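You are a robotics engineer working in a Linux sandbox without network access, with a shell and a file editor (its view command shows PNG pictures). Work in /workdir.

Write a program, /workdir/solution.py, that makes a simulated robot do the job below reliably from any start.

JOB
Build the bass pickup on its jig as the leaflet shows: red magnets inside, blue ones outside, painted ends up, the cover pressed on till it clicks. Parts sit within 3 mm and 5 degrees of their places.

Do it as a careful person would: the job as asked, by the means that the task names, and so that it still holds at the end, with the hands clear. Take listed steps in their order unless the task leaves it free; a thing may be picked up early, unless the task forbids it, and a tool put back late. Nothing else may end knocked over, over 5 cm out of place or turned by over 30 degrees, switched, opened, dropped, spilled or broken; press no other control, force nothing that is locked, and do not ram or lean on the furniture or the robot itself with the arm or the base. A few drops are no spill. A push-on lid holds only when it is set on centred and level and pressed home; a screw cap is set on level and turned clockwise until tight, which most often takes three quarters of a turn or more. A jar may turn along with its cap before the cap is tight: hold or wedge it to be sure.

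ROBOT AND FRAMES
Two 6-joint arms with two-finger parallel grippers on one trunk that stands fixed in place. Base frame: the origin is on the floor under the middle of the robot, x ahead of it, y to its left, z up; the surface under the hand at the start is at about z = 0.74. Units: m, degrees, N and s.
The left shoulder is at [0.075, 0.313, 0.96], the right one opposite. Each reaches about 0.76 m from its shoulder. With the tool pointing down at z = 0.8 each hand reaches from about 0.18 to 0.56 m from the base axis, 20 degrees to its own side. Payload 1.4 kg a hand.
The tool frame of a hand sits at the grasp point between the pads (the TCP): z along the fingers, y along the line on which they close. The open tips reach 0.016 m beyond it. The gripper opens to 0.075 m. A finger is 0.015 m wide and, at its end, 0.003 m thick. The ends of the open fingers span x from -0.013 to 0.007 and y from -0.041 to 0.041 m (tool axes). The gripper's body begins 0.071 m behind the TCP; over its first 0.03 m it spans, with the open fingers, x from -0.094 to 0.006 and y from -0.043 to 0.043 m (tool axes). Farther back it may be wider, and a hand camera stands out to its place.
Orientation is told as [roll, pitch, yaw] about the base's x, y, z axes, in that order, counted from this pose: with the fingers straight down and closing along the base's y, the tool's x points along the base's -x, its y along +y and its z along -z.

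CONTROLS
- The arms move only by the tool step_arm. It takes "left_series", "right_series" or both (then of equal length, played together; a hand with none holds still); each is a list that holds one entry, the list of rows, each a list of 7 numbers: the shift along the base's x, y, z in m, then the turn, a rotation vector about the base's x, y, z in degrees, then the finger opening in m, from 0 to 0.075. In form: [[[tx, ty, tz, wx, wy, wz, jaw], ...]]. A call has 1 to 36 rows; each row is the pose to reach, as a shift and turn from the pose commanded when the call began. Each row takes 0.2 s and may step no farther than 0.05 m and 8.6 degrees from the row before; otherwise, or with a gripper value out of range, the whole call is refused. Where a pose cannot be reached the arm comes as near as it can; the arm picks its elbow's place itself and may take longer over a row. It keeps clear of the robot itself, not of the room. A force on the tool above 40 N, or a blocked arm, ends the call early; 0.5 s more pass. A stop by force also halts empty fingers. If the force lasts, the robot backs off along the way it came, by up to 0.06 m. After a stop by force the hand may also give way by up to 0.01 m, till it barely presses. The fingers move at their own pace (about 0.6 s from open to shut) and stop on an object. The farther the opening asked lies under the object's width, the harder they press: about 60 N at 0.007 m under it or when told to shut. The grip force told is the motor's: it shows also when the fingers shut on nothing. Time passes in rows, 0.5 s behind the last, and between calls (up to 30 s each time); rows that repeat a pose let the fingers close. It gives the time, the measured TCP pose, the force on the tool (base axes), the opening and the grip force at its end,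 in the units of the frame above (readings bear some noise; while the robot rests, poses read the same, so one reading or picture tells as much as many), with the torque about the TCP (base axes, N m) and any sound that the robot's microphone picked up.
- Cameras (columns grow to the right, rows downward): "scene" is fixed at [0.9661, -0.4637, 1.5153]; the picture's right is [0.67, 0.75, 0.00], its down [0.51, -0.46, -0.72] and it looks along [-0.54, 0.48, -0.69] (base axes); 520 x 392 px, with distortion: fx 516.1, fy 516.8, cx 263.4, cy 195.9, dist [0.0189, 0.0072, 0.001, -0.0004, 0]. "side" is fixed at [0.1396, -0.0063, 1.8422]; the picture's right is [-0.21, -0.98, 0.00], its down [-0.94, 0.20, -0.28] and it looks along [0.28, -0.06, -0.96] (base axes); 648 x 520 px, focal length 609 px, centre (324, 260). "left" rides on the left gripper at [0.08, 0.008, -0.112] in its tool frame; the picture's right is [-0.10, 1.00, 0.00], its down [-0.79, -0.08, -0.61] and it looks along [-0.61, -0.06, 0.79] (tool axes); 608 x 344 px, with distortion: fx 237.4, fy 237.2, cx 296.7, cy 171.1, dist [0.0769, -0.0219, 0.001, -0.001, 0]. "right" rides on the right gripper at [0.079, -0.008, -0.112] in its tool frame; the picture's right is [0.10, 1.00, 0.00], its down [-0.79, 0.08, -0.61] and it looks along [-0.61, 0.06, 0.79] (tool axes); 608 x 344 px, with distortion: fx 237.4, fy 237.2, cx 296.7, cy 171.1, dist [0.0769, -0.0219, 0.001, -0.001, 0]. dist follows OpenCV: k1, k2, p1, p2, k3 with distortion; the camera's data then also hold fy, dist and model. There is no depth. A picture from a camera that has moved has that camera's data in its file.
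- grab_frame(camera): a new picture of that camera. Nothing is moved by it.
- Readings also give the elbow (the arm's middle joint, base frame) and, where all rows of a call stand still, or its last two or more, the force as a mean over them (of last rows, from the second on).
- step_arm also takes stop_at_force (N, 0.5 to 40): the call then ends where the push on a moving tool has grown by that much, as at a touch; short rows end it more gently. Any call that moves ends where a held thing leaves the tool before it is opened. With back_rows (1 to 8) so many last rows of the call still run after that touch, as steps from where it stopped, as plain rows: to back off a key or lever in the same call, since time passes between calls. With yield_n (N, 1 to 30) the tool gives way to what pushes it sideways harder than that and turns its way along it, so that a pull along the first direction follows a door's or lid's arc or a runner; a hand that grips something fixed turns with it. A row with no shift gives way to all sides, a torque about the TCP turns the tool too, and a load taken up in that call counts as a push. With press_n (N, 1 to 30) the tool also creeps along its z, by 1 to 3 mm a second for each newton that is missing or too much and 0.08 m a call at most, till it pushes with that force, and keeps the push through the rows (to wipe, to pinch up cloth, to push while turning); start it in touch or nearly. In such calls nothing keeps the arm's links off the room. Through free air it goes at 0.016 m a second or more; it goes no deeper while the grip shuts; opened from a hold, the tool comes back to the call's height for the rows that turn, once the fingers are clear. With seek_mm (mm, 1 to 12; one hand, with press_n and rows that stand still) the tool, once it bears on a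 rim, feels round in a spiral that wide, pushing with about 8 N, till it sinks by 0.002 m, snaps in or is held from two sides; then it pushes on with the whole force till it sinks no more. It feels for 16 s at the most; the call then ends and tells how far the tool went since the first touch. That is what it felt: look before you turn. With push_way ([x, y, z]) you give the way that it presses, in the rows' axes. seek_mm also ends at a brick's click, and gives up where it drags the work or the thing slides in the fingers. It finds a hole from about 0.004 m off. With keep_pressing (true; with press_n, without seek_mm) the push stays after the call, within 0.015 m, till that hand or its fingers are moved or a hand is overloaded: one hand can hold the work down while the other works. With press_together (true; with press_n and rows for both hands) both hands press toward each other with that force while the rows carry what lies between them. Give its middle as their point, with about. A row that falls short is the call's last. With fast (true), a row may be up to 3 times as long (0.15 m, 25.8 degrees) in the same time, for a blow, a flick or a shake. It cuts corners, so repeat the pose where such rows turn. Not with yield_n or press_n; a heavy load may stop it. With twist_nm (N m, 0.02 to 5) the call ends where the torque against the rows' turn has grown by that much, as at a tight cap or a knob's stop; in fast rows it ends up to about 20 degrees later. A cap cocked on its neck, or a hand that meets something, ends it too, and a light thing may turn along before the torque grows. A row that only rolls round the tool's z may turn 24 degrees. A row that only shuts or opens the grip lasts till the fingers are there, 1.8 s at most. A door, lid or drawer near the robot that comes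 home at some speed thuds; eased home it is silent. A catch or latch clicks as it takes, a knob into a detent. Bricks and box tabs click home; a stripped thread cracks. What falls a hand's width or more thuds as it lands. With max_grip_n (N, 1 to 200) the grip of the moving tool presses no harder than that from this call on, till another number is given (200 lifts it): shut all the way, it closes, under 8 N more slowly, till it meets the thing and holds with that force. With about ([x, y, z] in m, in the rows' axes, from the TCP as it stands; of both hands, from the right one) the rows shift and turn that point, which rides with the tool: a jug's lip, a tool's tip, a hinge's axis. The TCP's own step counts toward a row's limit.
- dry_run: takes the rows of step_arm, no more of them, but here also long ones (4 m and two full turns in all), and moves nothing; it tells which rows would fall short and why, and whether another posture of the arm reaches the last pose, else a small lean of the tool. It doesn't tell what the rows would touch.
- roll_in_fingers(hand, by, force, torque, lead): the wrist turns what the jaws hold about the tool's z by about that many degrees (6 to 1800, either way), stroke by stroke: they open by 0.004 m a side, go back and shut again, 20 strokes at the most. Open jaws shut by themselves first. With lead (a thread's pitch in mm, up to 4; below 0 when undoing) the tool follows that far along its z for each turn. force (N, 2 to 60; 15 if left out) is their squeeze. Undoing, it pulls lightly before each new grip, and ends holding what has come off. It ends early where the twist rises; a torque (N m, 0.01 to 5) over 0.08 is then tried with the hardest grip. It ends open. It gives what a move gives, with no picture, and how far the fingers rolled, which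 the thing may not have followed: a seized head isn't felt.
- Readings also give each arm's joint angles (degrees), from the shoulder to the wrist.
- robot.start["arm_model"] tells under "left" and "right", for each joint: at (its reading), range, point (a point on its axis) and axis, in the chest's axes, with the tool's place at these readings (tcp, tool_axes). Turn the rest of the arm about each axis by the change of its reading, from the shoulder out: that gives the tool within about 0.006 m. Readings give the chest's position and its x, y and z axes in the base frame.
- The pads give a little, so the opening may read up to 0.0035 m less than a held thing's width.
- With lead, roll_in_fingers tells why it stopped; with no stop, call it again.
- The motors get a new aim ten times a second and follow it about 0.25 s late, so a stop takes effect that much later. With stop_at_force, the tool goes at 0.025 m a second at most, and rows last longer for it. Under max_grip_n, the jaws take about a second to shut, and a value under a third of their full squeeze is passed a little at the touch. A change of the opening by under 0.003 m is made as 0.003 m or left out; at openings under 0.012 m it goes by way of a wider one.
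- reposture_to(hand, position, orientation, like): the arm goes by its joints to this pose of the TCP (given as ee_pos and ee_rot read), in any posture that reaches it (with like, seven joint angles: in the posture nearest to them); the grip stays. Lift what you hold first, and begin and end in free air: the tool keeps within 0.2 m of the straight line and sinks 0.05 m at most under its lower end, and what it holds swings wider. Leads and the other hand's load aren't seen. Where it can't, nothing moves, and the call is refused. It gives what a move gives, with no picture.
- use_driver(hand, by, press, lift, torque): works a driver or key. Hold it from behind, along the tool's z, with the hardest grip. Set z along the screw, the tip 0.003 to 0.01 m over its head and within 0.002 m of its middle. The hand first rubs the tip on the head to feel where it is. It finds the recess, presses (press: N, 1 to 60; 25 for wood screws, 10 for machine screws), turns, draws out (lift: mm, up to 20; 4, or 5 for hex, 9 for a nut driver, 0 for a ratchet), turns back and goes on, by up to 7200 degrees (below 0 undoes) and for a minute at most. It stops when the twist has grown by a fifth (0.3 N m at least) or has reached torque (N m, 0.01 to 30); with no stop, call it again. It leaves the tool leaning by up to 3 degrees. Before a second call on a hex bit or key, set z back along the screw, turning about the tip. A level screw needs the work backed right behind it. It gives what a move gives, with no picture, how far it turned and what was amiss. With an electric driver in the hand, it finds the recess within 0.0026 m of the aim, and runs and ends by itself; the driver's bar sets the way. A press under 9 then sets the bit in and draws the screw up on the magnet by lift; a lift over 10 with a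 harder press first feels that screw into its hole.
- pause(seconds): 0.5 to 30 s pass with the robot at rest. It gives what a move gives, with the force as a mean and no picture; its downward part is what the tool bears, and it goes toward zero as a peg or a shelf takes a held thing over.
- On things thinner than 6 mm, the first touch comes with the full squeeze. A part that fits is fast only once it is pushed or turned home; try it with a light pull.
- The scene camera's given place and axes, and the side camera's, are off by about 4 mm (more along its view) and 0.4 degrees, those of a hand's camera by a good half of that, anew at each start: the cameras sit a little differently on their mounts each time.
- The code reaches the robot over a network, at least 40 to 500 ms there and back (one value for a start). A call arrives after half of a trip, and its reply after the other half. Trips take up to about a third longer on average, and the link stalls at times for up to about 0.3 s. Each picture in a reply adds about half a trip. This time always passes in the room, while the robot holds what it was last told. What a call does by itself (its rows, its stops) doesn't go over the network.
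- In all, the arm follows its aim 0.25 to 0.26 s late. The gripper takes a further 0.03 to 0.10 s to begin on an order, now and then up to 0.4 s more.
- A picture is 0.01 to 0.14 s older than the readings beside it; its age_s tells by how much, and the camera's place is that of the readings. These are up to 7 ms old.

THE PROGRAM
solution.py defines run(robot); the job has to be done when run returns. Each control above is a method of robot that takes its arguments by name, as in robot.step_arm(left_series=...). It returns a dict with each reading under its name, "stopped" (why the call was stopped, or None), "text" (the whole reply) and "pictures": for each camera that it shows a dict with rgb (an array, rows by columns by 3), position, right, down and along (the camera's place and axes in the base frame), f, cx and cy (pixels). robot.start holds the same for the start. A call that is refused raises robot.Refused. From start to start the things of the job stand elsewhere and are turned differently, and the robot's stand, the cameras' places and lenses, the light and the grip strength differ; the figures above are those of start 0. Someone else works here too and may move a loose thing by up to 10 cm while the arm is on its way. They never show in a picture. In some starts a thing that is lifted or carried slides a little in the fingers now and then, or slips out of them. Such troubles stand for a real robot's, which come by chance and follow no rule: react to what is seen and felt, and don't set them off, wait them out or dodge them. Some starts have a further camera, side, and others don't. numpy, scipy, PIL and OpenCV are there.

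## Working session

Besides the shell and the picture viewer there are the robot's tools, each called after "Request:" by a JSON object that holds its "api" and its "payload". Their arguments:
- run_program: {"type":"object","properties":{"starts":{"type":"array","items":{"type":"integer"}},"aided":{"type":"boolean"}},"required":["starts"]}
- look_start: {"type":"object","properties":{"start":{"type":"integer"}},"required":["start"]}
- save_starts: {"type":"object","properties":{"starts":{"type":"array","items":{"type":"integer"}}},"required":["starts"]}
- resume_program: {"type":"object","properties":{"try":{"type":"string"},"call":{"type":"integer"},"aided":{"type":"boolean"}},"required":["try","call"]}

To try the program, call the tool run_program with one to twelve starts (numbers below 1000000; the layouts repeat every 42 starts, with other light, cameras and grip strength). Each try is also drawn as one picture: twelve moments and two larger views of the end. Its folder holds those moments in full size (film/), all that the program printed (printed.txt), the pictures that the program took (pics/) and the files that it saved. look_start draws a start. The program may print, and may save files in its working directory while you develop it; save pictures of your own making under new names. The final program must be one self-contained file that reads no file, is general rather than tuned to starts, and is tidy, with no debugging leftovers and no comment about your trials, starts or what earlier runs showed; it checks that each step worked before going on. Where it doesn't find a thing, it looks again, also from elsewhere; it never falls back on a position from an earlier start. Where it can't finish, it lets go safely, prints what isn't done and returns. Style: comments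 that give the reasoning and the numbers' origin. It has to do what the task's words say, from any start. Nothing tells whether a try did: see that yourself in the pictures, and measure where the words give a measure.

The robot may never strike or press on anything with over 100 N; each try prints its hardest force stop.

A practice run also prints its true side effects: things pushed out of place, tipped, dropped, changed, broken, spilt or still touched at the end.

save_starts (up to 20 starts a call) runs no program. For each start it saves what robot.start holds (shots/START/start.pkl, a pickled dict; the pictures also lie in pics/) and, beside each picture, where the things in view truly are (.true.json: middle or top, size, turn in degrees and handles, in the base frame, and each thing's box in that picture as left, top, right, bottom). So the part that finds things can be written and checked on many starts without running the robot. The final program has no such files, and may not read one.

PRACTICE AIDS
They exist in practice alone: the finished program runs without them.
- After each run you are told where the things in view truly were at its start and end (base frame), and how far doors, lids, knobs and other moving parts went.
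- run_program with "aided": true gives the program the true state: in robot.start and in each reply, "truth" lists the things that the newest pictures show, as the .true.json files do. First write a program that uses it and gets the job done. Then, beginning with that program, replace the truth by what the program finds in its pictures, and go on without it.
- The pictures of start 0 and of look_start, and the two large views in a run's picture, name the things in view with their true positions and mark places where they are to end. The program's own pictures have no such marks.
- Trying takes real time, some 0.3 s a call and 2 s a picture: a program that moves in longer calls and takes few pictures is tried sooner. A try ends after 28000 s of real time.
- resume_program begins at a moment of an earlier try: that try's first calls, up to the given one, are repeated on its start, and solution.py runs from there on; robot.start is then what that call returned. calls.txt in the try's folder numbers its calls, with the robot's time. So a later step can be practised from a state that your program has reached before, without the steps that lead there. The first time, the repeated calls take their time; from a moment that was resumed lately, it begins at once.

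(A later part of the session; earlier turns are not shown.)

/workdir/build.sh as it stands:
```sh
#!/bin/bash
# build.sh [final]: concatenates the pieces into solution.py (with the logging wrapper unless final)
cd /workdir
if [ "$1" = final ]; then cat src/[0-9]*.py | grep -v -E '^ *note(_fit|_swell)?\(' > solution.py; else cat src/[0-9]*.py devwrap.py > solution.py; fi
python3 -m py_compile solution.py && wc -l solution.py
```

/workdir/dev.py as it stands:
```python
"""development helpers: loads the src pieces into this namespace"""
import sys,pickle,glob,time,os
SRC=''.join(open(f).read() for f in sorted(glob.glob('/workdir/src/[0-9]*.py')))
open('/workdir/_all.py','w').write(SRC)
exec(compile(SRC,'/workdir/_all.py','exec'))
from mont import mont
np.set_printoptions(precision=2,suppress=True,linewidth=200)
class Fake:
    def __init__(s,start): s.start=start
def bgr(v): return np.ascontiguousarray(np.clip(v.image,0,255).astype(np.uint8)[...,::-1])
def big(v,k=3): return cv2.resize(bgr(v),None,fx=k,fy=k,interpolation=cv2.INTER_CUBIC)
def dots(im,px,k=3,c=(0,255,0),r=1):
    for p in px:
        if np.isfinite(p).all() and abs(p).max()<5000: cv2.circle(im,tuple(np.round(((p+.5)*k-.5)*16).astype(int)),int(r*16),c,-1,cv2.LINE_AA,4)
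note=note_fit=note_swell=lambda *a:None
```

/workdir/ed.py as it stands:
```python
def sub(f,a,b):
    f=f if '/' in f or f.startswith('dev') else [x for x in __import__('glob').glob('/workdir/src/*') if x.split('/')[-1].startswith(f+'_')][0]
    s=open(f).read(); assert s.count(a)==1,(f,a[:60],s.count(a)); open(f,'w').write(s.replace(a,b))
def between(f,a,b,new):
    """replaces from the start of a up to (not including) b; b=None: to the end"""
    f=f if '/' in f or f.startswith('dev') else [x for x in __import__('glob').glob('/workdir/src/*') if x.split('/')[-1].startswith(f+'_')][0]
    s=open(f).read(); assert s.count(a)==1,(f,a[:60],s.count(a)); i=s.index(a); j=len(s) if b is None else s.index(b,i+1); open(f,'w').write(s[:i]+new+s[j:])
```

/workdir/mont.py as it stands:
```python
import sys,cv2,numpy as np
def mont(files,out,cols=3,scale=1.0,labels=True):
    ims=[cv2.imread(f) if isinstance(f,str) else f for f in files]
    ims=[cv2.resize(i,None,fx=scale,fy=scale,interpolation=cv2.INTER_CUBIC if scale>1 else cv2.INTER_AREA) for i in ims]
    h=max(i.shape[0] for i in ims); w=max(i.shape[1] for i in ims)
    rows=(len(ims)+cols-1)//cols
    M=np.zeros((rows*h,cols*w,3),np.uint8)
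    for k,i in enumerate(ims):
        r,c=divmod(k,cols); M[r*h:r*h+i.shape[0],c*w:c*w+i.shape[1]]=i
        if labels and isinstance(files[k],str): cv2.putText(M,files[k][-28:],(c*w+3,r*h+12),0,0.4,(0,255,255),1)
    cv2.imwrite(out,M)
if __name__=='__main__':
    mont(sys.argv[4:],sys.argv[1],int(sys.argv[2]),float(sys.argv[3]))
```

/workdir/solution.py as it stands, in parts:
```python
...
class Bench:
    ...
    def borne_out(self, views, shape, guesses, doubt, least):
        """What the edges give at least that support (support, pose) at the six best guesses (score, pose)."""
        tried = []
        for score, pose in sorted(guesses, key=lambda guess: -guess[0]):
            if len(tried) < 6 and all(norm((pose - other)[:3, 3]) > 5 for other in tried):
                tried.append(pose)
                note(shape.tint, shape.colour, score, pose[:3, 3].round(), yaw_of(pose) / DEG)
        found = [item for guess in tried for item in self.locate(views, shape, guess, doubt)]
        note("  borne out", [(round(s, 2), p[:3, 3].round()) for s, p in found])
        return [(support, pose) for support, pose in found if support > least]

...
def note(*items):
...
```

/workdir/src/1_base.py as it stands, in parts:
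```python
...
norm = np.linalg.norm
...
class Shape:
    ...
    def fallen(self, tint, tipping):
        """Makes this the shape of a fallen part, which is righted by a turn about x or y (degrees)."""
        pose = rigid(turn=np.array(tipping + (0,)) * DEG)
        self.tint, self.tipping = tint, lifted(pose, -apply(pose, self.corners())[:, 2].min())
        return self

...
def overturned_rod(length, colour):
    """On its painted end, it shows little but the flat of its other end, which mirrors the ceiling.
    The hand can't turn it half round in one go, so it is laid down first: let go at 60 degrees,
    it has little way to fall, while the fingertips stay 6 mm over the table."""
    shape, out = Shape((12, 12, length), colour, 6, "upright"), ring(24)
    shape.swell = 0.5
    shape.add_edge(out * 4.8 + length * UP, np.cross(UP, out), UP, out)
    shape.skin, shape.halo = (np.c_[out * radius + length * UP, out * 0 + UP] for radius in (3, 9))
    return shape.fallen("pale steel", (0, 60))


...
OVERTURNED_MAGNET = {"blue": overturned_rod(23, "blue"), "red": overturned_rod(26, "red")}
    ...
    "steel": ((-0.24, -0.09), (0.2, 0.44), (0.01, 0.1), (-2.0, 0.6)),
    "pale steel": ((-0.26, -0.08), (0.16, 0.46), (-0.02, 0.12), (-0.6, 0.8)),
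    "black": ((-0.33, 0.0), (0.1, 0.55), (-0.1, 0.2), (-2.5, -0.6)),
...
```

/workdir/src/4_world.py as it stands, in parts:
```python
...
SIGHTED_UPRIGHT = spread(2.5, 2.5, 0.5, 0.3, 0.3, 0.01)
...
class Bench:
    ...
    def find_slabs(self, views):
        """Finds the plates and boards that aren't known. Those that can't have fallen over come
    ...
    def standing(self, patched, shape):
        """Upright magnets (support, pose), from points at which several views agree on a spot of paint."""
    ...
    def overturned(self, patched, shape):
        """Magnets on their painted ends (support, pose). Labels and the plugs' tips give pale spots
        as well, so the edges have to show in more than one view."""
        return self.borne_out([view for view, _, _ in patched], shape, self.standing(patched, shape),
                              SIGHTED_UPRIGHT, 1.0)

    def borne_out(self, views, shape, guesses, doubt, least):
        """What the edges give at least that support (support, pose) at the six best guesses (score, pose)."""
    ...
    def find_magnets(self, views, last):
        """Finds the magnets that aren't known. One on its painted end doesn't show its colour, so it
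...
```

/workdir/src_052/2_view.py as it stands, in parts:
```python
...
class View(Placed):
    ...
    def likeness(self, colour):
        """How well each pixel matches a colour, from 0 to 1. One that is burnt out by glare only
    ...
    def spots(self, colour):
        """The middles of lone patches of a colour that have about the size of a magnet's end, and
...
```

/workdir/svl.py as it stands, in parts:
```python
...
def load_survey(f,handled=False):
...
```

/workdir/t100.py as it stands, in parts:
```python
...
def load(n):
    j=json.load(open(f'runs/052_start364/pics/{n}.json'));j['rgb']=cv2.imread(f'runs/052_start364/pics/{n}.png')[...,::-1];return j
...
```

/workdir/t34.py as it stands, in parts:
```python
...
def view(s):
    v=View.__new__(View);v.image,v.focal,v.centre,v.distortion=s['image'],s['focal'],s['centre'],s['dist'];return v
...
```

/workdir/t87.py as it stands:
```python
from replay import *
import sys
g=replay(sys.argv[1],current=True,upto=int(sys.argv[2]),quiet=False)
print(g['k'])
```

```bash
cd /workdir; for s in 352 353 354 355 356 357; do echo "== $s"; awk '/EXP stage 2/{f=1} f' runs/055_start$s/notes.txt | grep -E "TROUBLE|route .* magnet|pale steel.* [0-9]+\.[0-9]+ \[|EXP|\] steel" | awk '/pale steel/{if(p)next;p=1;print;next}{p=0;print}' | cut -c1-100 | head -17; done
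```

```text
== 352
[124] EXP stage 2 blue
[196] pale steel blue 14.24 [300.00  -7.00 740.00] 0.00
[196] route blue magnet right c0.0 lean4 x-0 z12.5 yaw-0
[236] route red magnet right c0.1 lean8 x-1 z15.5 yaw-0
[266] route blue magnet left c0.3 lean16 x-1 z12.7 yaw0 ->rest [310.00   0.00]
[270] TROUBLE the blue magnet is not where it was
[337] pale steel blue 16.18 [299.00  -8.00 740.00] 0.00
[337] route blue magnet left c1.9 lean20 x-2 z12.8 yaw-0 ->rest [310.00   0.00]
[339] TROUBLE the blue magnet is not where it was
[406] pale steel blue 15.46 [300.00  -8.00 740.00] 0.00
[406] route red magnet right c1.8 lean16 x-1 z15.7 yaw-0
[434] route blue magnet left c0.3 lean16 x-1 z12.7 yaw0 ->rest [310.00   0.00]
[438] TROUBLE the blue magnet is not where it was
[505] pale steel blue 14.79 [300.00  -9.00 740.00] 0.00
[505] route blue magnet left c1.3 lean20 x-2 z12.8 yaw0 ->rest [310.00   0.00]
[507] TROUBLE the blue magnet is not where it was
[574] pale steel blue 15.33 [300.00  -9.00 740.00] 0.00
== 353
[133] EXP stage 2 blue
[205] pale steel blue 16.45 [ 322.00 -106.00  740.00] 0.00
[205] route blue magnet right c0.0 lean4 x-0 z12.5 yaw0
[233] route red magnet right c0.0 lean4 x-0 z15.5 yaw0
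[257] route red magnet right c0.0 lean4 x-0 z15.5 yaw0
[285] route blue magnet left c0.3 lean16 x-1 z12.7 yaw30 ->rest [330.00 -20.00]
[289] TROUBLE the blue magnet is not where it was
[306] steel blue 0.97 [ 272.00 -157.00  740.00] 50.00
[306] route blue magnet left c7.3 lean-16 x-9 z2.9 yaw-136 ->rest [310.00  60.00]
[331] route blue magnet right c2.8 lean32 x0 z4.8 yaw-45 ->rest [310.00  60.00]
[372] route blue magnet right c1.7 lean4 x-0 z12.5 yaw-0
== 354
[221] EXP stage 2 blue
[292] pale steel blue 16.47 [351.00  51.00 740.00] 0.00
[292] route blue magnet right c1.9 lean24 x-2 z14.9 yaw135 ->rest [350.00 -60.00]
[325] steel blue 0.89 [339.00 -71.00 740.00] -140.00
[325] route blue magnet right c4.1 lean16 x-1 z14.7 yaw45
[358] route red magnet right c0.2 lean12 x-1 z15.6 yaw105
[392] route blue magnet left c1.1 lean32 x0 z4.8 yaw46 ->rest [390.00   0.00]
[425] route blue magnet right c1.3 lean20 x-2 z12.8 yaw120
[455] route red magnet right c1.8 lean24 x-2 z15.9 yaw60
== 355
[228] EXP stage 2 red
[300] pale steel red 13.63 [325.00 -67.00 740.00] 0.00
[300] route red magnet left c0.3 lean16 x-1 z15.7 yaw15 ->rest [370.00   0.00]
[306] TROUBLE the red magnet is not where it was
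[373] pale steel red 14.40 [325.00 -67.00 740.00] 0.00
[373] route red magnet left c1.0 lean20 x-2 z15.8 yaw30 ->rest [330.00 -60.00]
[417] steel red 0.57 [321.00 -50.00 740.00] 130.00
[417] route blue magnet right c2.2 lean20 x-2 z12.8 yaw-105
[450] route red magnet right c0.8 lean20 x-2 z15.8 yaw120
[478] route blue magnet left c0.9 lean24 x-2 z12.9 yaw-165
[511] route red magnet right c0.9 lean28 x-2 z4.3 yaw-45 ->rest [370.00  -0.00]
[547] route red magnet right c1.8 lean24 x-2 z15.9 yaw120
== 356
[150] EXP stage 2 blue
[223] pale steel blue 11.15 [359.00 -53.00 740.00] 0.00
[223] route blue magnet left c0.3 lean16 x-1 z12.7 yaw30 ->rest [390.00  -0.00]
[227] TROUBLE the blue magnet is not where it was
[244] steel blue 0.85 [453.00 -53.00 740.00] 180.00
[244] route blue magnet right c8.6 lean-0 x0 z12.5 yaw120 ->rest [390.00  20.00]
[264] route blue magnet left c4.5 lean32 x-2 z13.2 yaw45
[293] route red magnet left c7.2 lean-28 x2 z16.0 yaw-60
[317] route red magnet right c8.8 lean4 x-0 z15.5 yaw75 ->rest [390.00  20.00]
[338] route red magnet left c3.8 lean40 x-3 z16.6 yaw-150
[372] route blue magnet right c6.2 lean-4 x-6 z1.3 yaw0 ->rest [390.00   0.00]
[392] route blue magnet right c1.1 lean32 x0 z4.8 yaw-46 ->rest [390.00   0.00]
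[436] route blue magnet left c9.7 lean32 x0 z16.0 yaw45
== 357
[132] EXP stage 2 blue
[204] pale steel blue 13.99 [323.00 -87.00 740.00] 0.00
[204] route blue magnet right c0.0 lean4 x-0 z12.5 yaw-0
[230] route red magnet right c0.0 lean4 x-0 z15.5 yaw-0
[256] route red magnet right c0.0 lean4 x-0 z15.5 yaw-0
[282] route blue magnet left c0.3 lean16 x-1 z12.7 yaw30 ->rest [350.00   0.00]
[288] TROUBLE the blue magnet is not where it was
[355] pale steel blue 15.49 [323.00 -87.00 740.00] 0.00
[355] route blue magnet right c0.9 lean16 x-1 z12.7 yaw-0 ->rest [330.00 -80.00]
[361] TROUBLE the blue magnet is not where it was
[428] pale steel blue 15.99 [323.00 -86.00 740.00] 0.00
[428] route blue magnet right c2.1 lean16 x-1 z12.7 yaw-0 ->rest [330.00 -80.00]
[432] TROUBLE the blue magnet is not where it was
[499] pale steel blue 14.95 [323.00 -86.00 740.00] 0.00
[499] route blue magnet right c1.7 lean16 x-1 z14.7 yaw-0 ->rest [330.00 -80.00]
[503] TROUBLE the blue magnet is not where it was
[570] pale steel blue 15.93 [322.00 -87.00 740.00] 0.00
```

```bash
cd /workdir && python - <<'E'
import cv2,numpy as np,glob
rows=[]
for s,lo,hi in ((352,267,270),(352,338,339),(353,286,289),(355,301,306),(356,224,227),(357,283,288),(357,429,432)):
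    for f in sorted(glob.glob(f'runs/055_start{s}/fits/*.jpg')):
        n=int(f[-7:-4])
        if lo<=n<=hi:
            im=cv2.imread(f); t=im[60:560,330:890].copy(); t[:60,:300]=im[:60,:300]
            t=cv2.resize(t,(392,350)); cv2.putText(t,f'{s} {n}',(280,20),0,.6,(0,255,255),2); rows.append(t)
print(len(rows))
rows=rows[:16]
while len(rows)%4: rows.append(rows[0]*0)
cv2.imwrite('m55.png',np.vstack([np.hstack(rows[i:i+4]) for i in range(0,len(rows),4)]))
E
```

```text
11
```

View /workdir/m55.png

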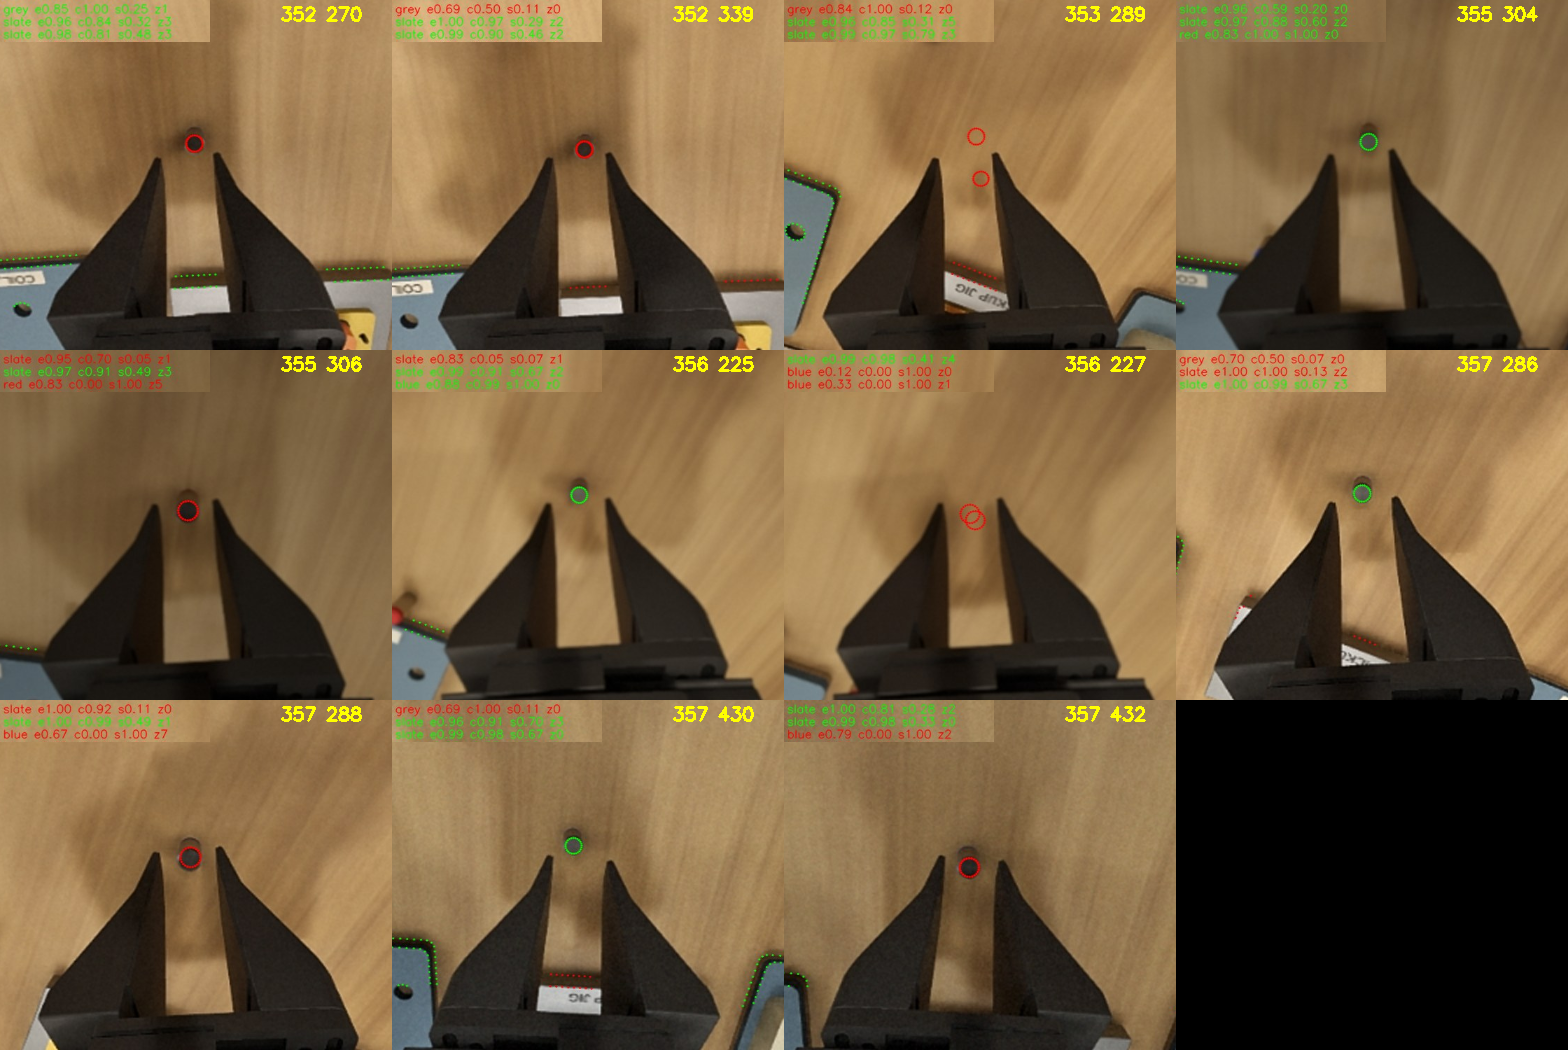

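```bash
cd /workdir && cat > t101.py <<'E'
import pickle,cv2,numpy as np,sys,glob
g={'__name__':'sol'};exec(''.join(open(f).read() for f in sorted(glob.glob('src/[0-9]*.py'))),g)
np.set_printoptions(precision=2,suppress=True,linewidth=160)
# disc centres read off the 392x350 tiles of m55.png
for s,items in {352:{270:(194,144),339:(192,149)},355:{304:(192,142),306:(188,160)},357:{286:(186,143),288:(190,157),430:(181,145),432:(185,167)}}.items():
    L=pickle.load(open(f'runs/055_start{s}/log.pkl','rb'))
    for k,(u,v) in items.items():
        (h,p),=L[k][2]['pictures'].items()
        first=next(r['pictures'][h] for n,_,r in L[1:] if n=='grab_frame' and h in r['pictures'])
        un=lambda p:dict(p,rgb=cv2.imdecode(p['rgb'],1))
        V=g['View'](un(p),None,g['View'](un(first)).wood)
        x,y=int((u/.7+330)/2),int((v/.7+60)/2)
        print(s,k,V.image[y,x],V.tones[y-2:y+3,x-2:x+3].mean((0,1)),{c:round(float(V.likeness(c)[y-2:y+3,x-2:x+3].mean()),2) for c in ('steel','black','pale steel')})
    del L
E
python t101.py; ls runs/055_start352/surveys | tr '\n' ' '; cat svl.py
```

```text
352 270 [39. 32. 27.] [-0.05  0.19  0.08 -1.38] {'steel': 0.02, 'black': 0.98, 'pale steel': 0.0}
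352 339 [51. 44. 34.] [-0.05  0.17  0.06 -1.24] {'steel': 0.0, 'black': 1.0, 'pale steel': 0.0}
355 304 [77. 73. 66.] [-0.17  0.3   0.03 -0.44] {'steel': 0.96, 'black': 0.0, 'pale steel': 1.0}
355 306 [34. 31. 27.] [-0.13  0.28  0.05 -1.12] {'steel': 0.99, 'black': 1.0, 'pale steel': 0.0}
357 286 [97. 93. 84.] [-0.17  0.31  0.03 -0.48] {'steel': 0.88, 'black': 0.02, 'pale steel': 0.98}
357 288 [51. 47. 41.] [-0.16  0.29  0.02 -0.98] {'steel': 0.75, 'black': 1.0, 'pale steel': 0.0}
357 430 [81. 74. 72.] [-0.17  0.33  0.05 -0.57] {'steel': 0.97, 'black': 0.37, 'pale steel': 0.63}
357 432 [48. 44. 40.] [-0.16  0.29  0.03 -1.1 ] {'steel': 0.76, 'black': 1.0, 'pale steel': 0.0}
0015.pkl 0110.pkl 0146.pkl 0160.pkl 0178.pkl 0196.pkl 0287.pkl 0301.pkl 0319.pkl 0337.pkl 0356.pkl 0370.pkl 0388.pkl 0406.pkl 0455.pkl 0469.pkl 0487.pkl 0505.pkl 0524.pkl 0538.pkl 0556.pkl 0574.pkl 0593.pkl 0607.pkl 0625.pkl 0643.pkl 0664.pkl 0678.pkl 0696.pkl 0714.pkl """loads a pickled survey into a Bench and Views of the present src"""
from dev import *
_logs={}
def load_survey(f,handled=False):
    D=pickle.load(open(f,'rb'));run=f.split('/')[-3]
    if run not in _logs:_logs.clear();_logs[run]=pickle.load(open(f'/workdir/runs/{run}/log.pkl','rb'))
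    L=_logs[run];B=Bench();views=[]
    for t,(pose,former,kind) in zip([B.jig]+B.boards+B.plates+B.magnets,D['things']):
        t.former=(former[0] if former else None) if isinstance(former,list) else former
        if t in B.plates and handled and t.former is not None:t.postures=POSTURES.get(t.shape.colour,t.postures)
        if kind=='lying':t.shape=LYING_MAGNET[t.shape.colour]
        if pose is not None:B.put(t,pose,SEATED)
    if D['leaflet']:B.leaflet=Thing('leaflet',Shape(D['leaflet'][1],None));B.put(B.leaflet,D['leaflet'][0],SEATED)
    for d in D['views']:
        p=list(L[d['call']][2]['pictures'].values())[0];v=View(dict(p,rgb=cv2.imdecode(p['rgb'],1)),None,d['wood'])
        v.clear=np.unpackbits(d['clear']).reshape(v.clear.shape).astype(np.float32);v.slopes*=v.clear[...,None];v.tones,_=v._tones(d['wood']);v.pose=d['pose'];v.call=d['call'];views.append(v)
        B.belief.add(v,spread(1,1,1,.2,.2,.2))
    return B,views
```

```bash
cd /workdir && cat > p55.py <<'E'
from ed import *
sub('1','''    "pale steel": ((-0.26, -0.08), (0.16, 0.46), (-0.02, 0.12), (-0.6, 0.8)),''','''    "bare end": ((-0.26, 0.0), (0.12, 0.46), (-0.02, 0.12), (-2.5, 0.8)),''')
sub('1','shape.fallen("pale steel", (0, 60))','shape.fallen("bare end", (0, 60))')
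sub('1','''    """On its painted end, it shows little but the flat of its other end, which mirrors the ceiling.
    The hand can't turn it half round in one go, so it is laid down first: let go at 60 degrees,
    it has little way to fall, while the fingertips stay 6 mm over the table."""''','''    """On its painted end, it shows little but the flat of its bare end: a mirror that is white
    under the lamps and black under the hand. The hand can't turn it half round in one go, so it is
    laid down first. Let go at 60 degrees it has little way to fall, and the fingertips clear the table."""''')
E
python p55.py; cat > t102.py <<'E'
from svl import *
import dev,sys,glob,time
for s in sys.argv[1:]:
    fs=[f for f in sorted(glob.glob(f'/workdir/runs/055_start{s}/surveys/*.pkl')) if len(pickle.load(open(f,'rb'))['views'])>=26]
    for f in fs[:2]:
        B,views=load_survey(f)
        B.find_slabs(views);B.find_magnets(views,False)
        miss=[m.shape.colour for m in B.magnets if m.pose is None]
        shape=OVERTURNED_MAGNET[miss[0]] if miss else OVERTURNED_MAGNET['blue']
        for name in ('bare end','paper'):
            t=time.time();patched=[(v,*v.spots(name)) for v in views]
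            st=B.standing(patched,shape)
            found=B.borne_out(views,shape,st,SIGHTED_UPRIGHT,-9)
            best={}
            for sup,p in sorted(found,key=lambda i:-i[0]):
                if all(norm(p[:3,3]-k)>8 for k in best): best[tuple(p[:3,3].round())]=round(sup,2)
            print(s,f[-8:-4],miss,name,f'{time.time()-t:.0f}s votes {max([v for v,_ in st],default=0):.1f}',[(tuple(int(x) for x in k),float(v)) for k,v in best.items()][:4],flush=True)
E
(timeout 560 python t102.py 352 353 354 > o1.txt 2>&1 &  timeout 560 python t102.py 355 356 357 > o2.txt 2>&1; wait); grep -h "votes\|Error" o1.txt o2.txt | cut -c1-200
```

```text
352 0196 ['blue'] bare end 7s votes 16.5 [((300, -8, 740), 2.38), ((564, 690, 740), -0.52), ((566, 702, 741), -0.78)]
352 0196 ['blue'] paper 6s votes 16.5 [((300, -8, 740), 2.38), ((574, -96, 740), 0.74)]
352 0337 ['blue'] bare end 7s votes 17.2 [((300, -9, 740), 2.3)]
352 0337 ['blue'] paper 6s votes 17.1 [((300, -9, 740), 2.3), ((519, 403, 740), 0.77), ((576, -142, 740), 0.7), ((580, -105, 740), 0.67)]
353 0205 ['blue'] bare end 7s votes 17.8 [((322, -104, 740), 2.33), ((604, -379, 739), 0.85)]
353 0205 ['blue'] paper 7s votes 17.6 [((322, -104, 740), 2.33)]
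354 0292 ['blue'] bare end 9s votes 15.6 [((351, 51, 740), 2.51)]
354 0292 ['blue'] paper 6s votes 17.4 [((351, 51, 740), 2.51)]
355 0300 ['red'] bare end 9s votes 14.2 [((326, -66, 740), 2.34)]
355 0300 ['red'] paper 6s votes 13.9 [((326, -66, 740), 2.34)]
355 0373 ['red'] bare end 7s votes 15.0 [((325, -67, 740), 1.93), ((645, 88, 740), 0.7)]
355 0373 ['red'] paper 6s votes 14.7 [((325, -67, 740), 1.93), ((637, -134, 740), 0.3)]
356 0223 ['blue'] bare end 7s votes 12.0 [((358, -53, 740), 2.34), ((865, -410, 740), 0.41)]
356 0223 ['blue'] paper 6s votes 11.6 [((358, -53, 740), 2.34), ((730, -282, 740), 0.85)]
357 0204 ['blue'] bare end 10s votes 16.8 [((322, -86, 740), 2.55), ((569, 306, 740), 0.69)]
357 0204 ['blue'] paper 7s votes 16.5 [((322, -86, 740), 2.55), ((597, -196, 740), 0.63), ((597, -184, 740), 0.55)]
357 0355 ['blue'] bare end 10s votes 17.5 [((322, -86, 740), 2.55), ((597, -190, 740), 0.55), ((641, -375, 741), 0.43)]
357 0355 ['blue'] paper 6s votes 17.3 [((322, -86, 740), 2.55), ((603, -181, 740), 0.67), ((605, -196, 740), 0.52)]
```

```bash
cd /workdir && python - <<'E'
from ed import *
sub('4','''        """Magnets on their painted ends (support, pose). Labels and the plugs' tips give pale spots
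        as well, so the edges have to show in more than one view."""
        return self.borne_out([view for view, _, _ in patched], shape, self.standing(patched, shape),
                              SIGHTED_UPRIGHT, 1.0)
''','''        """Magnets on their painted ends (support, pose). Labels, holes and the plugs' tips give grey
        spots as well, so the edges have to show well in two views, each of which gives up to 0.7."""
        views = [view for view, _, _ in patched]
        return self.borne_out(views, shape, self.standing(patched, shape), SIGHTED_UPRIGHT, 1.4)
''')
E
grep -E "TROUBLE|route .* magnet|EXP|\] steel|\] down|gap" runs/055_start354/notes.txt | cut -c1-110 | sed -n 5,34p; echo; grep -E "TROUBLE|route .* magnet|EXP|\] steel" runs/055_start355/notes.txt | cut -c1-110 | head -8
```

```text
[100] gap 10.70
[102] EXP stage 1 blue
[106] down [391.37  -1.17 744.51] 60.05
[123] steel blue 0.86 [378.00   3.00 740.00] -10.00
[123] route blue magnet right c6.4 lean-0 x-6 z0.8 yaw1 ->rest [390.00   0.00]
[132] gap 10.70
[139] down [390.58  -0.71 740.44] 0.06
[145] TROUBLE the blue magnet is not where it should be
[159] steel blue 0.90 [389.00   2.00 740.00] 140.00
[159] route blue magnet left c3.8 lean-40 x-6 z5.6 yaw-44 ->rest [350.00  60.00]
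[161] TROUBLE the blue magnet is not where it was
[178] route blue magnet right c4.4 lean16 x-1 z14.7 yaw90 ->rest [390.00  -0.00]
[180] TROUBLE the blue magnet is not where it was
[197] steel blue 0.93 [320.00 -40.00 740.00] 130.00
[211] steel blue 0.97 [320.00 -40.00 740.00] 120.00
[211] route blue magnet right c6.8 lean32 x-6 z4.8 yaw125 ->rest [350.00  60.00]
[219] gap 11.10
[221] EXP stage 2 blue
[225] down [351.42  61.20 752.00] 76.11
[292] route blue magnet right c1.9 lean24 x-2 z14.9 yaw135 ->rest [350.00 -60.00]
[301] gap 10.40
[308] down [349.00 -61.74 741.89] 59.45
[325] steel blue 0.89 [339.00 -71.00 740.00] -140.00
[325] route blue magnet right c4.1 lean16 x-1 z14.7 yaw45
[338] gap 10.40
[358] route red magnet right c0.2 lean12 x-1 z15.6 yaw105
[370] gap 10.40
[386] down 0.43 6.22 0.01
[392] route blue magnet left c1.1 lean32 x0 z4.8 yaw46 ->rest [390.00   0.00]
[401] gap 10.70

[165] route red magnet right c0.3 lean16 x-1 z15.7 yaw90 ->rest [370.00   0.00]
[174] EXP stage 1 red
[196] steel red 0.88 [358.00  -1.00 740.00] 0.00
[196] route red magnet right c6.4 lean-0 x-7 z0.8 yaw-1 ->rest [370.00   0.00]
[218] route red magnet right c1.4 lean32 x-8 z4.8 yaw135 ->rest [330.00 -60.00]
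[228] EXP stage 2 red
[300] route red magnet left c0.3 lean16 x-1 z15.7 yaw15 ->rest [370.00   0.00]
[306] TROUBLE the red magnet is not where it was
```

```bash
cd /workdir && ./build.sh && cat e7.py >> solution.py && python -m py_compile solution.py
```

```text
2210 solution.py
```

Request:
{"api": "run_program", "payload": {"starts": [352,357,358], "aided": false}}

```text
start 352: the program ran to its end; ended at 1260 s after 491 calls; force stops 0; side effects: none; picture: runs/056_start352/film.png
truly, at the start (base frame, m): brass baseplate middle [0.414, 0.345, 0.762], turned 176.0 degrees; copper coil middle [0.505, -0.165, 0.759], turned -90.0 degrees; short magnet middle [0.51, -0.066, 0.752], turned -34.0 degrees; tall magnet middle [0.394, -0.245, 0.753], turned 160.0 degrees; tall magnet middle [0.44, -0.187, 0.758], turned -90.0 degrees; short magnet middle [0.378, -0.193, 0.752], turned 150.0 degrees; top plate middle [0.451, 0.263, 0.759], turned -5.0 degrees; pickup cover middle [0.445, 0.193, 0.76], turned -5.0 degrees; plate board middle [0.445, 0.266, 0.748], turned -95.0 degrees; red patch plug middle [0.46, 0.435, 0.747], turned -178.0 degrees; red patch plug middle [0.5, 0.435, 0.747], turned -178.0 degrees; pickup jig middle [0.47, 0.05, 0.753], turned -90.0 degrees; magnet board middle [0.47, -0.165, 0.746], turned -90.0 degrees; green patch plug middle [0.54, 0.435, 0.747], turned -178.0 degrees; green patch plug middle [0.58, 0.435, 0.747], turned -178.0 degrees; red patch lead middle [0.481, 0.559, 0.743]
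truly, at the end (base frame, m): brass baseplate middle [0.47, 0.049, 0.763], turned 90.0 degrees; copper coil middle [0.469, 0.049, 0.768], turned -90.0 degrees; short magnet middle [0.47, 0.078, 0.773], turned -4.0 degrees; tall magnet middle [0.47, 0.059, 0.774], turned 84.0 degrees; tall magnet middle [0.47, 0.04, 0.774], turned -165.0 degrees; short magnet middle [0.47, 0.02, 0.773], turned 90.0 degrees; top plate middle [0.469, 0.049, 0.777], turned -90.0 degrees; pickup cover middle [0.47, 0.049, 0.771], turned -90.0 degrees; yellow patch plug middle [0.46, -0.336, 0.747], turned 2.0 degrees; red patch plug middle [0.46, 0.435, 0.747], turned -178.0 degrees; yellow patch lead middle [0.48, -0.459, 0.743]; plate board middle [0.445, 0.266, 0.748], turned -95.0 degrees; yellow patch plug middle [0.5, -0.336, 0.747], turned 2.0 degrees; red patch plug middle [0.5, 0.435, 0.747], turned -178.0 degrees; red patch lead middle [0.481, 0.559, 0.743]; blue patch plug middle [0.54, -0.336, 0.747], turned 2.0 degrees
truly, parts that move: middle fret slides from 0 (shut) to 2 (open) mm: 0 at the start, 0 to 0 on the way, 0 at the end
The pickup is built and its cover has clicked.
cpu 305 s, calls 491, t 1259.6

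start 357: the program ran to its end; ended at 1130 s after 484 calls; force stops 0; side effects: none; picture: runs/056_start357/film.png
truly, at the start (base frame, m): brass baseplate middle [0.46, 0.247, 0.764], turned 74.0 degrees; copper coil middle [0.476, -0.244, 0.759], turned 163.0 degrees; short magnet middle [0.391, -0.17, 0.752], turned -148.0 degrees; tall magnet middle [0.426, -0.36, 0.753], turned -177.0 degrees; tall magnet middle [0.456, -0.166, 0.753], turned 139.0 degrees; short magnet middle [0.393, -0.25, 0.752], turned -36.0 degrees; top plate middle [0.477, 0.162, 0.759], turned 0.0 degrees; pickup cover middle [0.477, 0.092, 0.76], turned 0.0 degrees; pickup jig middle [0.47, -0.05, 0.753], turned -90.0 degrees; magnet board middle [0.47, -0.265, 0.746], turned -90.0 degrees; red patch lead middle [0.481, 0.459, 0.743]; red patch plug middle [0.46, 0.335, 0.747], turned -178.0 degrees; red patch plug middle [0.5, 0.335, 0.747], turned -178.0 degrees; pickup leaflet middle [0.634, -0.05, 0.883], turned -90.0 degrees; green patch lead middle [0.56, 0.459, 0.743]; green patch plug middle [0.54, 0.335, 0.747], turned -178.0 degrees
truly, at the end (base frame, m): brass baseplate middle [0.469, -0.05, 0.763], turned -90.0 degrees; copper coil middle [0.469, -0.05, 0.768], turned -90.0 degrees; short magnet middle [0.469, -0.021, 0.773], turned -15.0 degrees; tall magnet middle [0.469, -0.06, 0.774], turned 108.0 degrees; tall magnet middle [0.469, -0.04, 0.774], turned 64.0 degrees; short magnet middle [0.469, -0.079, 0.773], turned -110.0 degrees; top plate middle [0.469, -0.05, 0.777], turned -90.0 degrees; pickup cover middle [0.469, -0.05, 0.771], turned -90.0 degrees; yellow patch plug middle [0.46, -0.436, 0.747], turned 2.0 degrees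; red patch plug middle [0.46, 0.335, 0.747], turned -178.0 degrees; red patch lead middle [0.481, 0.459, 0.743]; yellow patch plug middle [0.5, -0.436, 0.747], turned 2.0 degrees; red patch plug middle [0.5, 0.335, 0.747], turned -178.0 degrees; magnet board middle [0.47, -0.265, 0.746], turned -90.0 degrees; yellow patch lead middle [0.48, -0.559, 0.743]; blue patch plug middle [0.54, -0.436, 0.747], turned 2.0 degrees
truly, parts that move: middle fret slides from 0 (shut) to 2 (open) mm: 0 at the start, 0 to 0 on the way, 0 at the end
Setback: the blue magnet is not where it was
The pickup is built and its cover has clicked.
cpu 349 s, calls 484, t 1130.3

start 358: the program ran to its end; ended at 1408 s after 604 calls; force stops 0; side effects: none; picture: runs/056_start358/film.png
truly, at the start (base frame, m): brass baseplate middle [0.525, 0.367, 0.762], turned 174.0 degrees; copper coil middle [0.594, -0.205, 0.758], turned -153.0 degrees; short magnet middle [0.603, -0.013, 0.752], turned 16.0 degrees; tall magnet middle [0.492, -0.208, 0.753], turned 51.0 degrees; tall magnet middle [0.48, -0.112, 0.753], turned -151.0 degrees; short magnet middle [0.478, -0.171, 0.752], turned -54.0 degrees; top plate middle [0.568, 0.313, 0.759], turned -3.0 degrees; pickup cover middle [0.508, 0.22, 0.758], turned 177.0 degrees; yellow patch lead middle [0.58, -0.409, 0.743]; yellow patch plug middle [0.56, -0.286, 0.747], turned 2.0 degrees; plate board middle [0.562, 0.316, 0.748], turned -93.0 degrees; yellow patch plug middle [0.6, -0.286, 0.747], turned 2.0 degrees; pickup jig middle [0.57, 0.1, 0.753], turned -90.0 degrees; blue patch plug middle [0.64, -0.286, 0.747], turned 2.0 degrees; blue patch lead middle [0.66, -0.409, 0.743]; red patch plug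 middle [0.56, 0.485, 0.747], turned -178.0 degrees
truly, at the end (base frame, m): brass baseplate middle [0.57, 0.1, 0.763], turned -90.0 degrees; copper coil middle [0.571, 0.1, 0.768], turned -90.0 degrees; short magnet middle [0.57, 0.071, 0.773], turned -29.0 degrees; tall magnet middle [0.571, 0.09, 0.774], turned 105.0 degrees; tall magnet middle [0.571, 0.11, 0.774], turned -136.0 degrees; short magnet middle [0.57, 0.13, 0.773], turned -12.0 degrees; top plate middle [0.571, 0.1, 0.777], turned -90.0 degrees; pickup cover middle [0.57, 0.1, 0.771], turned 90.0 degrees; plate board middle [0.562, 0.316, 0.748], turned -93.0 degrees; red patch plug middle [0.56, 0.485, 0.747], turned -178.0 degrees; yellow patch plug middle [0.56, -0.286, 0.747], turned 2.0 degrees; yellow patch lead middle [0.58, -0.409, 0.743]; red patch plug middle [0.6, 0.485, 0.747], turned -178.0 degrees; yellow patch plug middle [0.6, -0.286, 0.747], turned 2.0 degrees; red patch lead middle [0.581, 0.609, 0.743]; blue patch plug middle [0.64, -0.286, 0.747], turned 2.0 degrees
truly, parts that move: middle fret slides from 0 (shut) to 2 (open) mm: 0 at the start, 0 to 0 on the way, 0 at the end
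Setback: the blue magnet slipped out of the fingers
The pickup is built and its cover has clicked.
cpu 426 s, calls 604, t 1408.3
```

```bash
cd /workdir; for s in 352 357 358; do echo "== $s"; grep -E "TROUBLE|EXP|\] bare end|\] steel|route .* magnet.*rest" runs/056_start$s/notes.txt | awk '/bare end/{if(p)next;p=1;print;next}{p=0;print}' | cut -c1-100 | head -16; done
```

```text
== 352
[73] route blue magnet right c0.3 lean16 x-1 z12.7 yaw120 ->rest [330.00   0.00]
[83] EXP stage 1 blue
[104] steel blue 0.94 [328.00 -17.00 740.00] 90.00
[104] route blue magnet left c2.5 lean-44 x-6 z6.0 yaw-95 ->rest [310.00   0.00]
[118] EXP stage 2 blue
[190] bare end blue 15.61 [301.00  -8.00 740.00] 0.00
[248] route blue magnet left c0.3 lean16 x-1 z12.7 yaw-0 ->rest [310.00   0.00]
[290] steel blue 0.90 [307.00  13.00 740.00] 90.00
[320] route blue magnet right c1.8 lean-40 x0 z5.6 yaw89 ->rest [310.00   0.00]
== 357
[75] route blue magnet right c0.3 lean16 x-1 z12.7 yaw0 ->rest [350.00   0.00]
[79] TROUBLE the blue magnet is not where it was
[96] route blue magnet right c1.9 lean24 x-2 z12.9 yaw75 ->rest [350.00   0.00]
[107] EXP stage 1 blue
[128] steel blue 0.94 [349.00 -18.00 740.00] 90.00
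[128] route blue magnet right c7.7 lean-8 x1 z1.8 yaw91 ->rest [330.00 -80.00]
[148] route blue magnet left c4.0 lean32 x-6 z4.8 yaw47 ->rest [330.00 -80.00]
[159] EXP stage 2 blue
[231] bare end blue 16.30 [331.00 -73.00 740.00] 0.00
[231] route blue magnet right c1.4 lean24 x-2 z12.9 yaw-0 ->rest [310.00  60.00]
[265] steel blue 0.92 [320.00  49.00 740.00] -50.00
[349] route blue magnet right c1.1 lean32 x0 z4.8 yaw134 ->rest [350.00  -0.00]
== 358
[101] route blue magnet right c0.3 lean16 x-1 z12.7 yaw90 ->rest [390.00   0.00]
[112] EXP stage 1 blue
[134] steel blue 0.95 [372.00  -2.00 740.00] 0.00
[134] route blue magnet left c6.4 lean-0 x-6 z0.8 yaw1 ->rest [390.00  -0.00]
[152] route blue magnet left c1.4 lean32 x-6 z4.8 yaw47 ->rest [430.00  60.00]
[161] EXP stage 2 blue
[162] TROUBLE the blue magnet slipped out of the fingers
[231] bare end blue 17.46 [415.00  61.00 740.00] 0.00
[231] route blue magnet right c2.5 lean20 x-2 z12.8 yaw150 ->rest [430.00  60.00]
[269] steel blue 0.93 [416.00  59.00 740.00] 180.00
[312] route red magnet right c6.1 lean4 x-0 z15.5 yaw-0 ->rest [390.00 -40.00]
[368] route blue magnet left c6.1 lean0 x-6 z0.8 yaw-3 ->rest [390.00   0.00]
[392] route blue magnet left c1.1 lean32 x0 z4.8 yaw-133 ->rest [390.00   0.00]
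```

```bash
cd /workdir && ./build.sh final && awk 'length>120{print FILENAME": "FNR}' solution.py; grep -n "note(\|_exp\|RESUMED\|open(" solution.py; python t70.py 2>&1 | tail -5; diff frozen/solution_051.py solution.py
```

```text
2045 solution.py
unused local borne_out score
234a235,245
> def overturned_rod(length, colour):
>     """On its painted end, it shows little but the flat of its bare end: a mirror that is white
>     under the lamps and black under the hand. The hand can't turn it half round in one go, so it is
>     laid down first. Let go at 60 degrees it has little way to fall, and the fingertips clear the table."""
>     shape, out = Shape((12, 12, length), colour, 6, "upright"), ring(24)
>     shape.swell = 0.5
>     shape.add_edge(out * 4.8 + length * UP, np.cross(UP, out), UP, out)
>     shape.skin, shape.halo = (np.c_[out * radius + length * UP, out * 0 + UP] for radius in (3, 9))
>     return shape.fallen("bare end", (0, 60))
> 
> 
258a270
> OVERTURNED_MAGNET = {"blue": overturned_rod(23, "blue"), "red": overturned_rod(26, "red")}
276a289
>     "bare end": ((-0.26, 0.0), (0.12, 0.46), (-0.02, 0.12), (-2.5, 0.8)),
1226a1240,1249
>         return self.borne_out(views, shape, [guess for guess in guesses if guess[0] > 0.55], SIGHTED_LYING, 0.6)
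> 
>     def overturned(self, patched, shape):
>         """Magnets on their painted ends (support, pose). Labels, holes and the plugs' tips give grey
>         spots as well, so the edges have to show well in two views, each of which gives up to 0.7."""
>         views = [view for view, _, _ in patched]
>         return self.borne_out(views, shape, self.standing(patched, shape), SIGHTED_UPRIGHT, 1.4)
> 
>     def borne_out(self, views, shape, guesses, doubt, least):
>         """What the edges give at least that support (support, pose) at the six best guesses (score, pose)."""
1228,1229c1251,1252
<         for steel, pose in sorted(guesses, key=lambda guess: -guess[0]):
<             if steel > 0.55 and len(tried) < 6 and all(norm((pose - other)[:3, 3]) > 5 for other in tried):
---
>         for score, pose in sorted(guesses, key=lambda guess: -guess[0]):
>             if len(tried) < 6 and all(norm((pose - other)[:3, 3]) > 5 for other in tried):
1231,1232c1254,1255
<         found = [item for guess in tried for item in self.locate(views, shape, guess, SIGHTED_LYING)]
<         return [(support, pose) for support, pose in found if support > 0.6]
---
>         found = [item for guess in tried for item in self.locate(views, shape, guess, doubt)]
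>         return [(support, pose) for support, pose in found if support > least]
1234,1237c1257,1261
<     def find_magnets(self, views):
<         """Finds the magnets that aren't known."""
<         for find, shapes, doubt in ((self.standing, UPRIGHT_MAGNET, SIGHTED_UPRIGHT),
<                                     (self.lying, LYING_MAGNET, SIGHTED_LYING)):
---
>     def find_magnets(self, views, last):
>         """Finds the magnets that aren't known. One on its painted end doesn't show its colour, so it
>         is looked for only in the last round, when it is sure which one is missing."""
>         searches = [(self.standing, UPRIGHT_MAGNET, SIGHTED_UPRIGHT), (self.lying, LYING_MAGNET, SIGHTED_LYING)]
>         for find, shapes, doubt in searches + last * [(self.overturned, OVERTURNED_MAGNET, SIGHTED_UPRIGHT)]:
1240c1264,1265
<                 found = find([(view, *view.spots(colour)) for view in views], shape) if wanted else []
---
>                 end = colour if shape.kind == "lying" else shape.tint
>                 found = find([(view, *view.spots(end)) for view in views], shape) if wanted else []
1302c1327,1328
<     holes take 4 degrees of slant about its length, which gains 13 mm of reach."""
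---
>     holes take 4 degrees of slant about its length, which gains 13 mm of reach. A fallen part is
>     tipped along the pads, or it would come to lie on a finger."""
1304c1330,1331
<     turns = symmetries(shape)[:, None] @ rigid(turn=np.outer(slants, (1, 0, 0)))
---
>     turns = np.array([turn for turn in symmetries(shape) if shape.tipping is None or abs(turn[0, 1]) < 0.1])
>     turns = turns[:, None] @ rigid(turn=np.outer(slants, (1, 0, 0)))
1593c1620
<                     bench.find_magnets(views)
---
>                     bench.find_magnets(views, last=lookouts is LOOKOUTS[-1])
1636c1663
<         if shape.kind == "lying":       # it only goes to the table, and is seen end on
---
>         if shape.kind != "plate" and shape.tipping is not None:     # it only goes to the table, and shows little
```

```bash
cd /workdir && python - <<'E'
from ed import *
sub('4','for score, pose in sorted(guesses, key=lambda guess: -guess[0]):','for _, pose in sorted(guesses, key=lambda guess: -guess[0]):')
sub('4','note(shape.tint, shape.colour, score, pose','note(shape.tint, shape.colour, pose')
E
timeout 400 python t87.py 049_start305 30 | tail -4; ./build.sh final && python t70.py; awk 'length>120' solution.py | wc -l; grep -c "note(" solution.py; python -c "import solution; print(solution.run)"; cp solution.py frozen/solution_057.py; rm -rf src_057; cp -r src src_057
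```

```text
Setback: the baseplate slipped out of the fingers
[28] TROUBLE the baseplate slipped out of the fingers
cpu 61 s, calls 30, t 86.9
32
2045 solution.py
0
0
<function run at 0x7ff6f24b5260>
```

```bash
cd /workdir && grep TROUBLE runs/049_start305/notes.txt; cmp solution.py frozen/solution_057.py && echo final-in-place
```

```text
[28] TROUBLE the baseplate slipped out of the fingers
final-in-place
```

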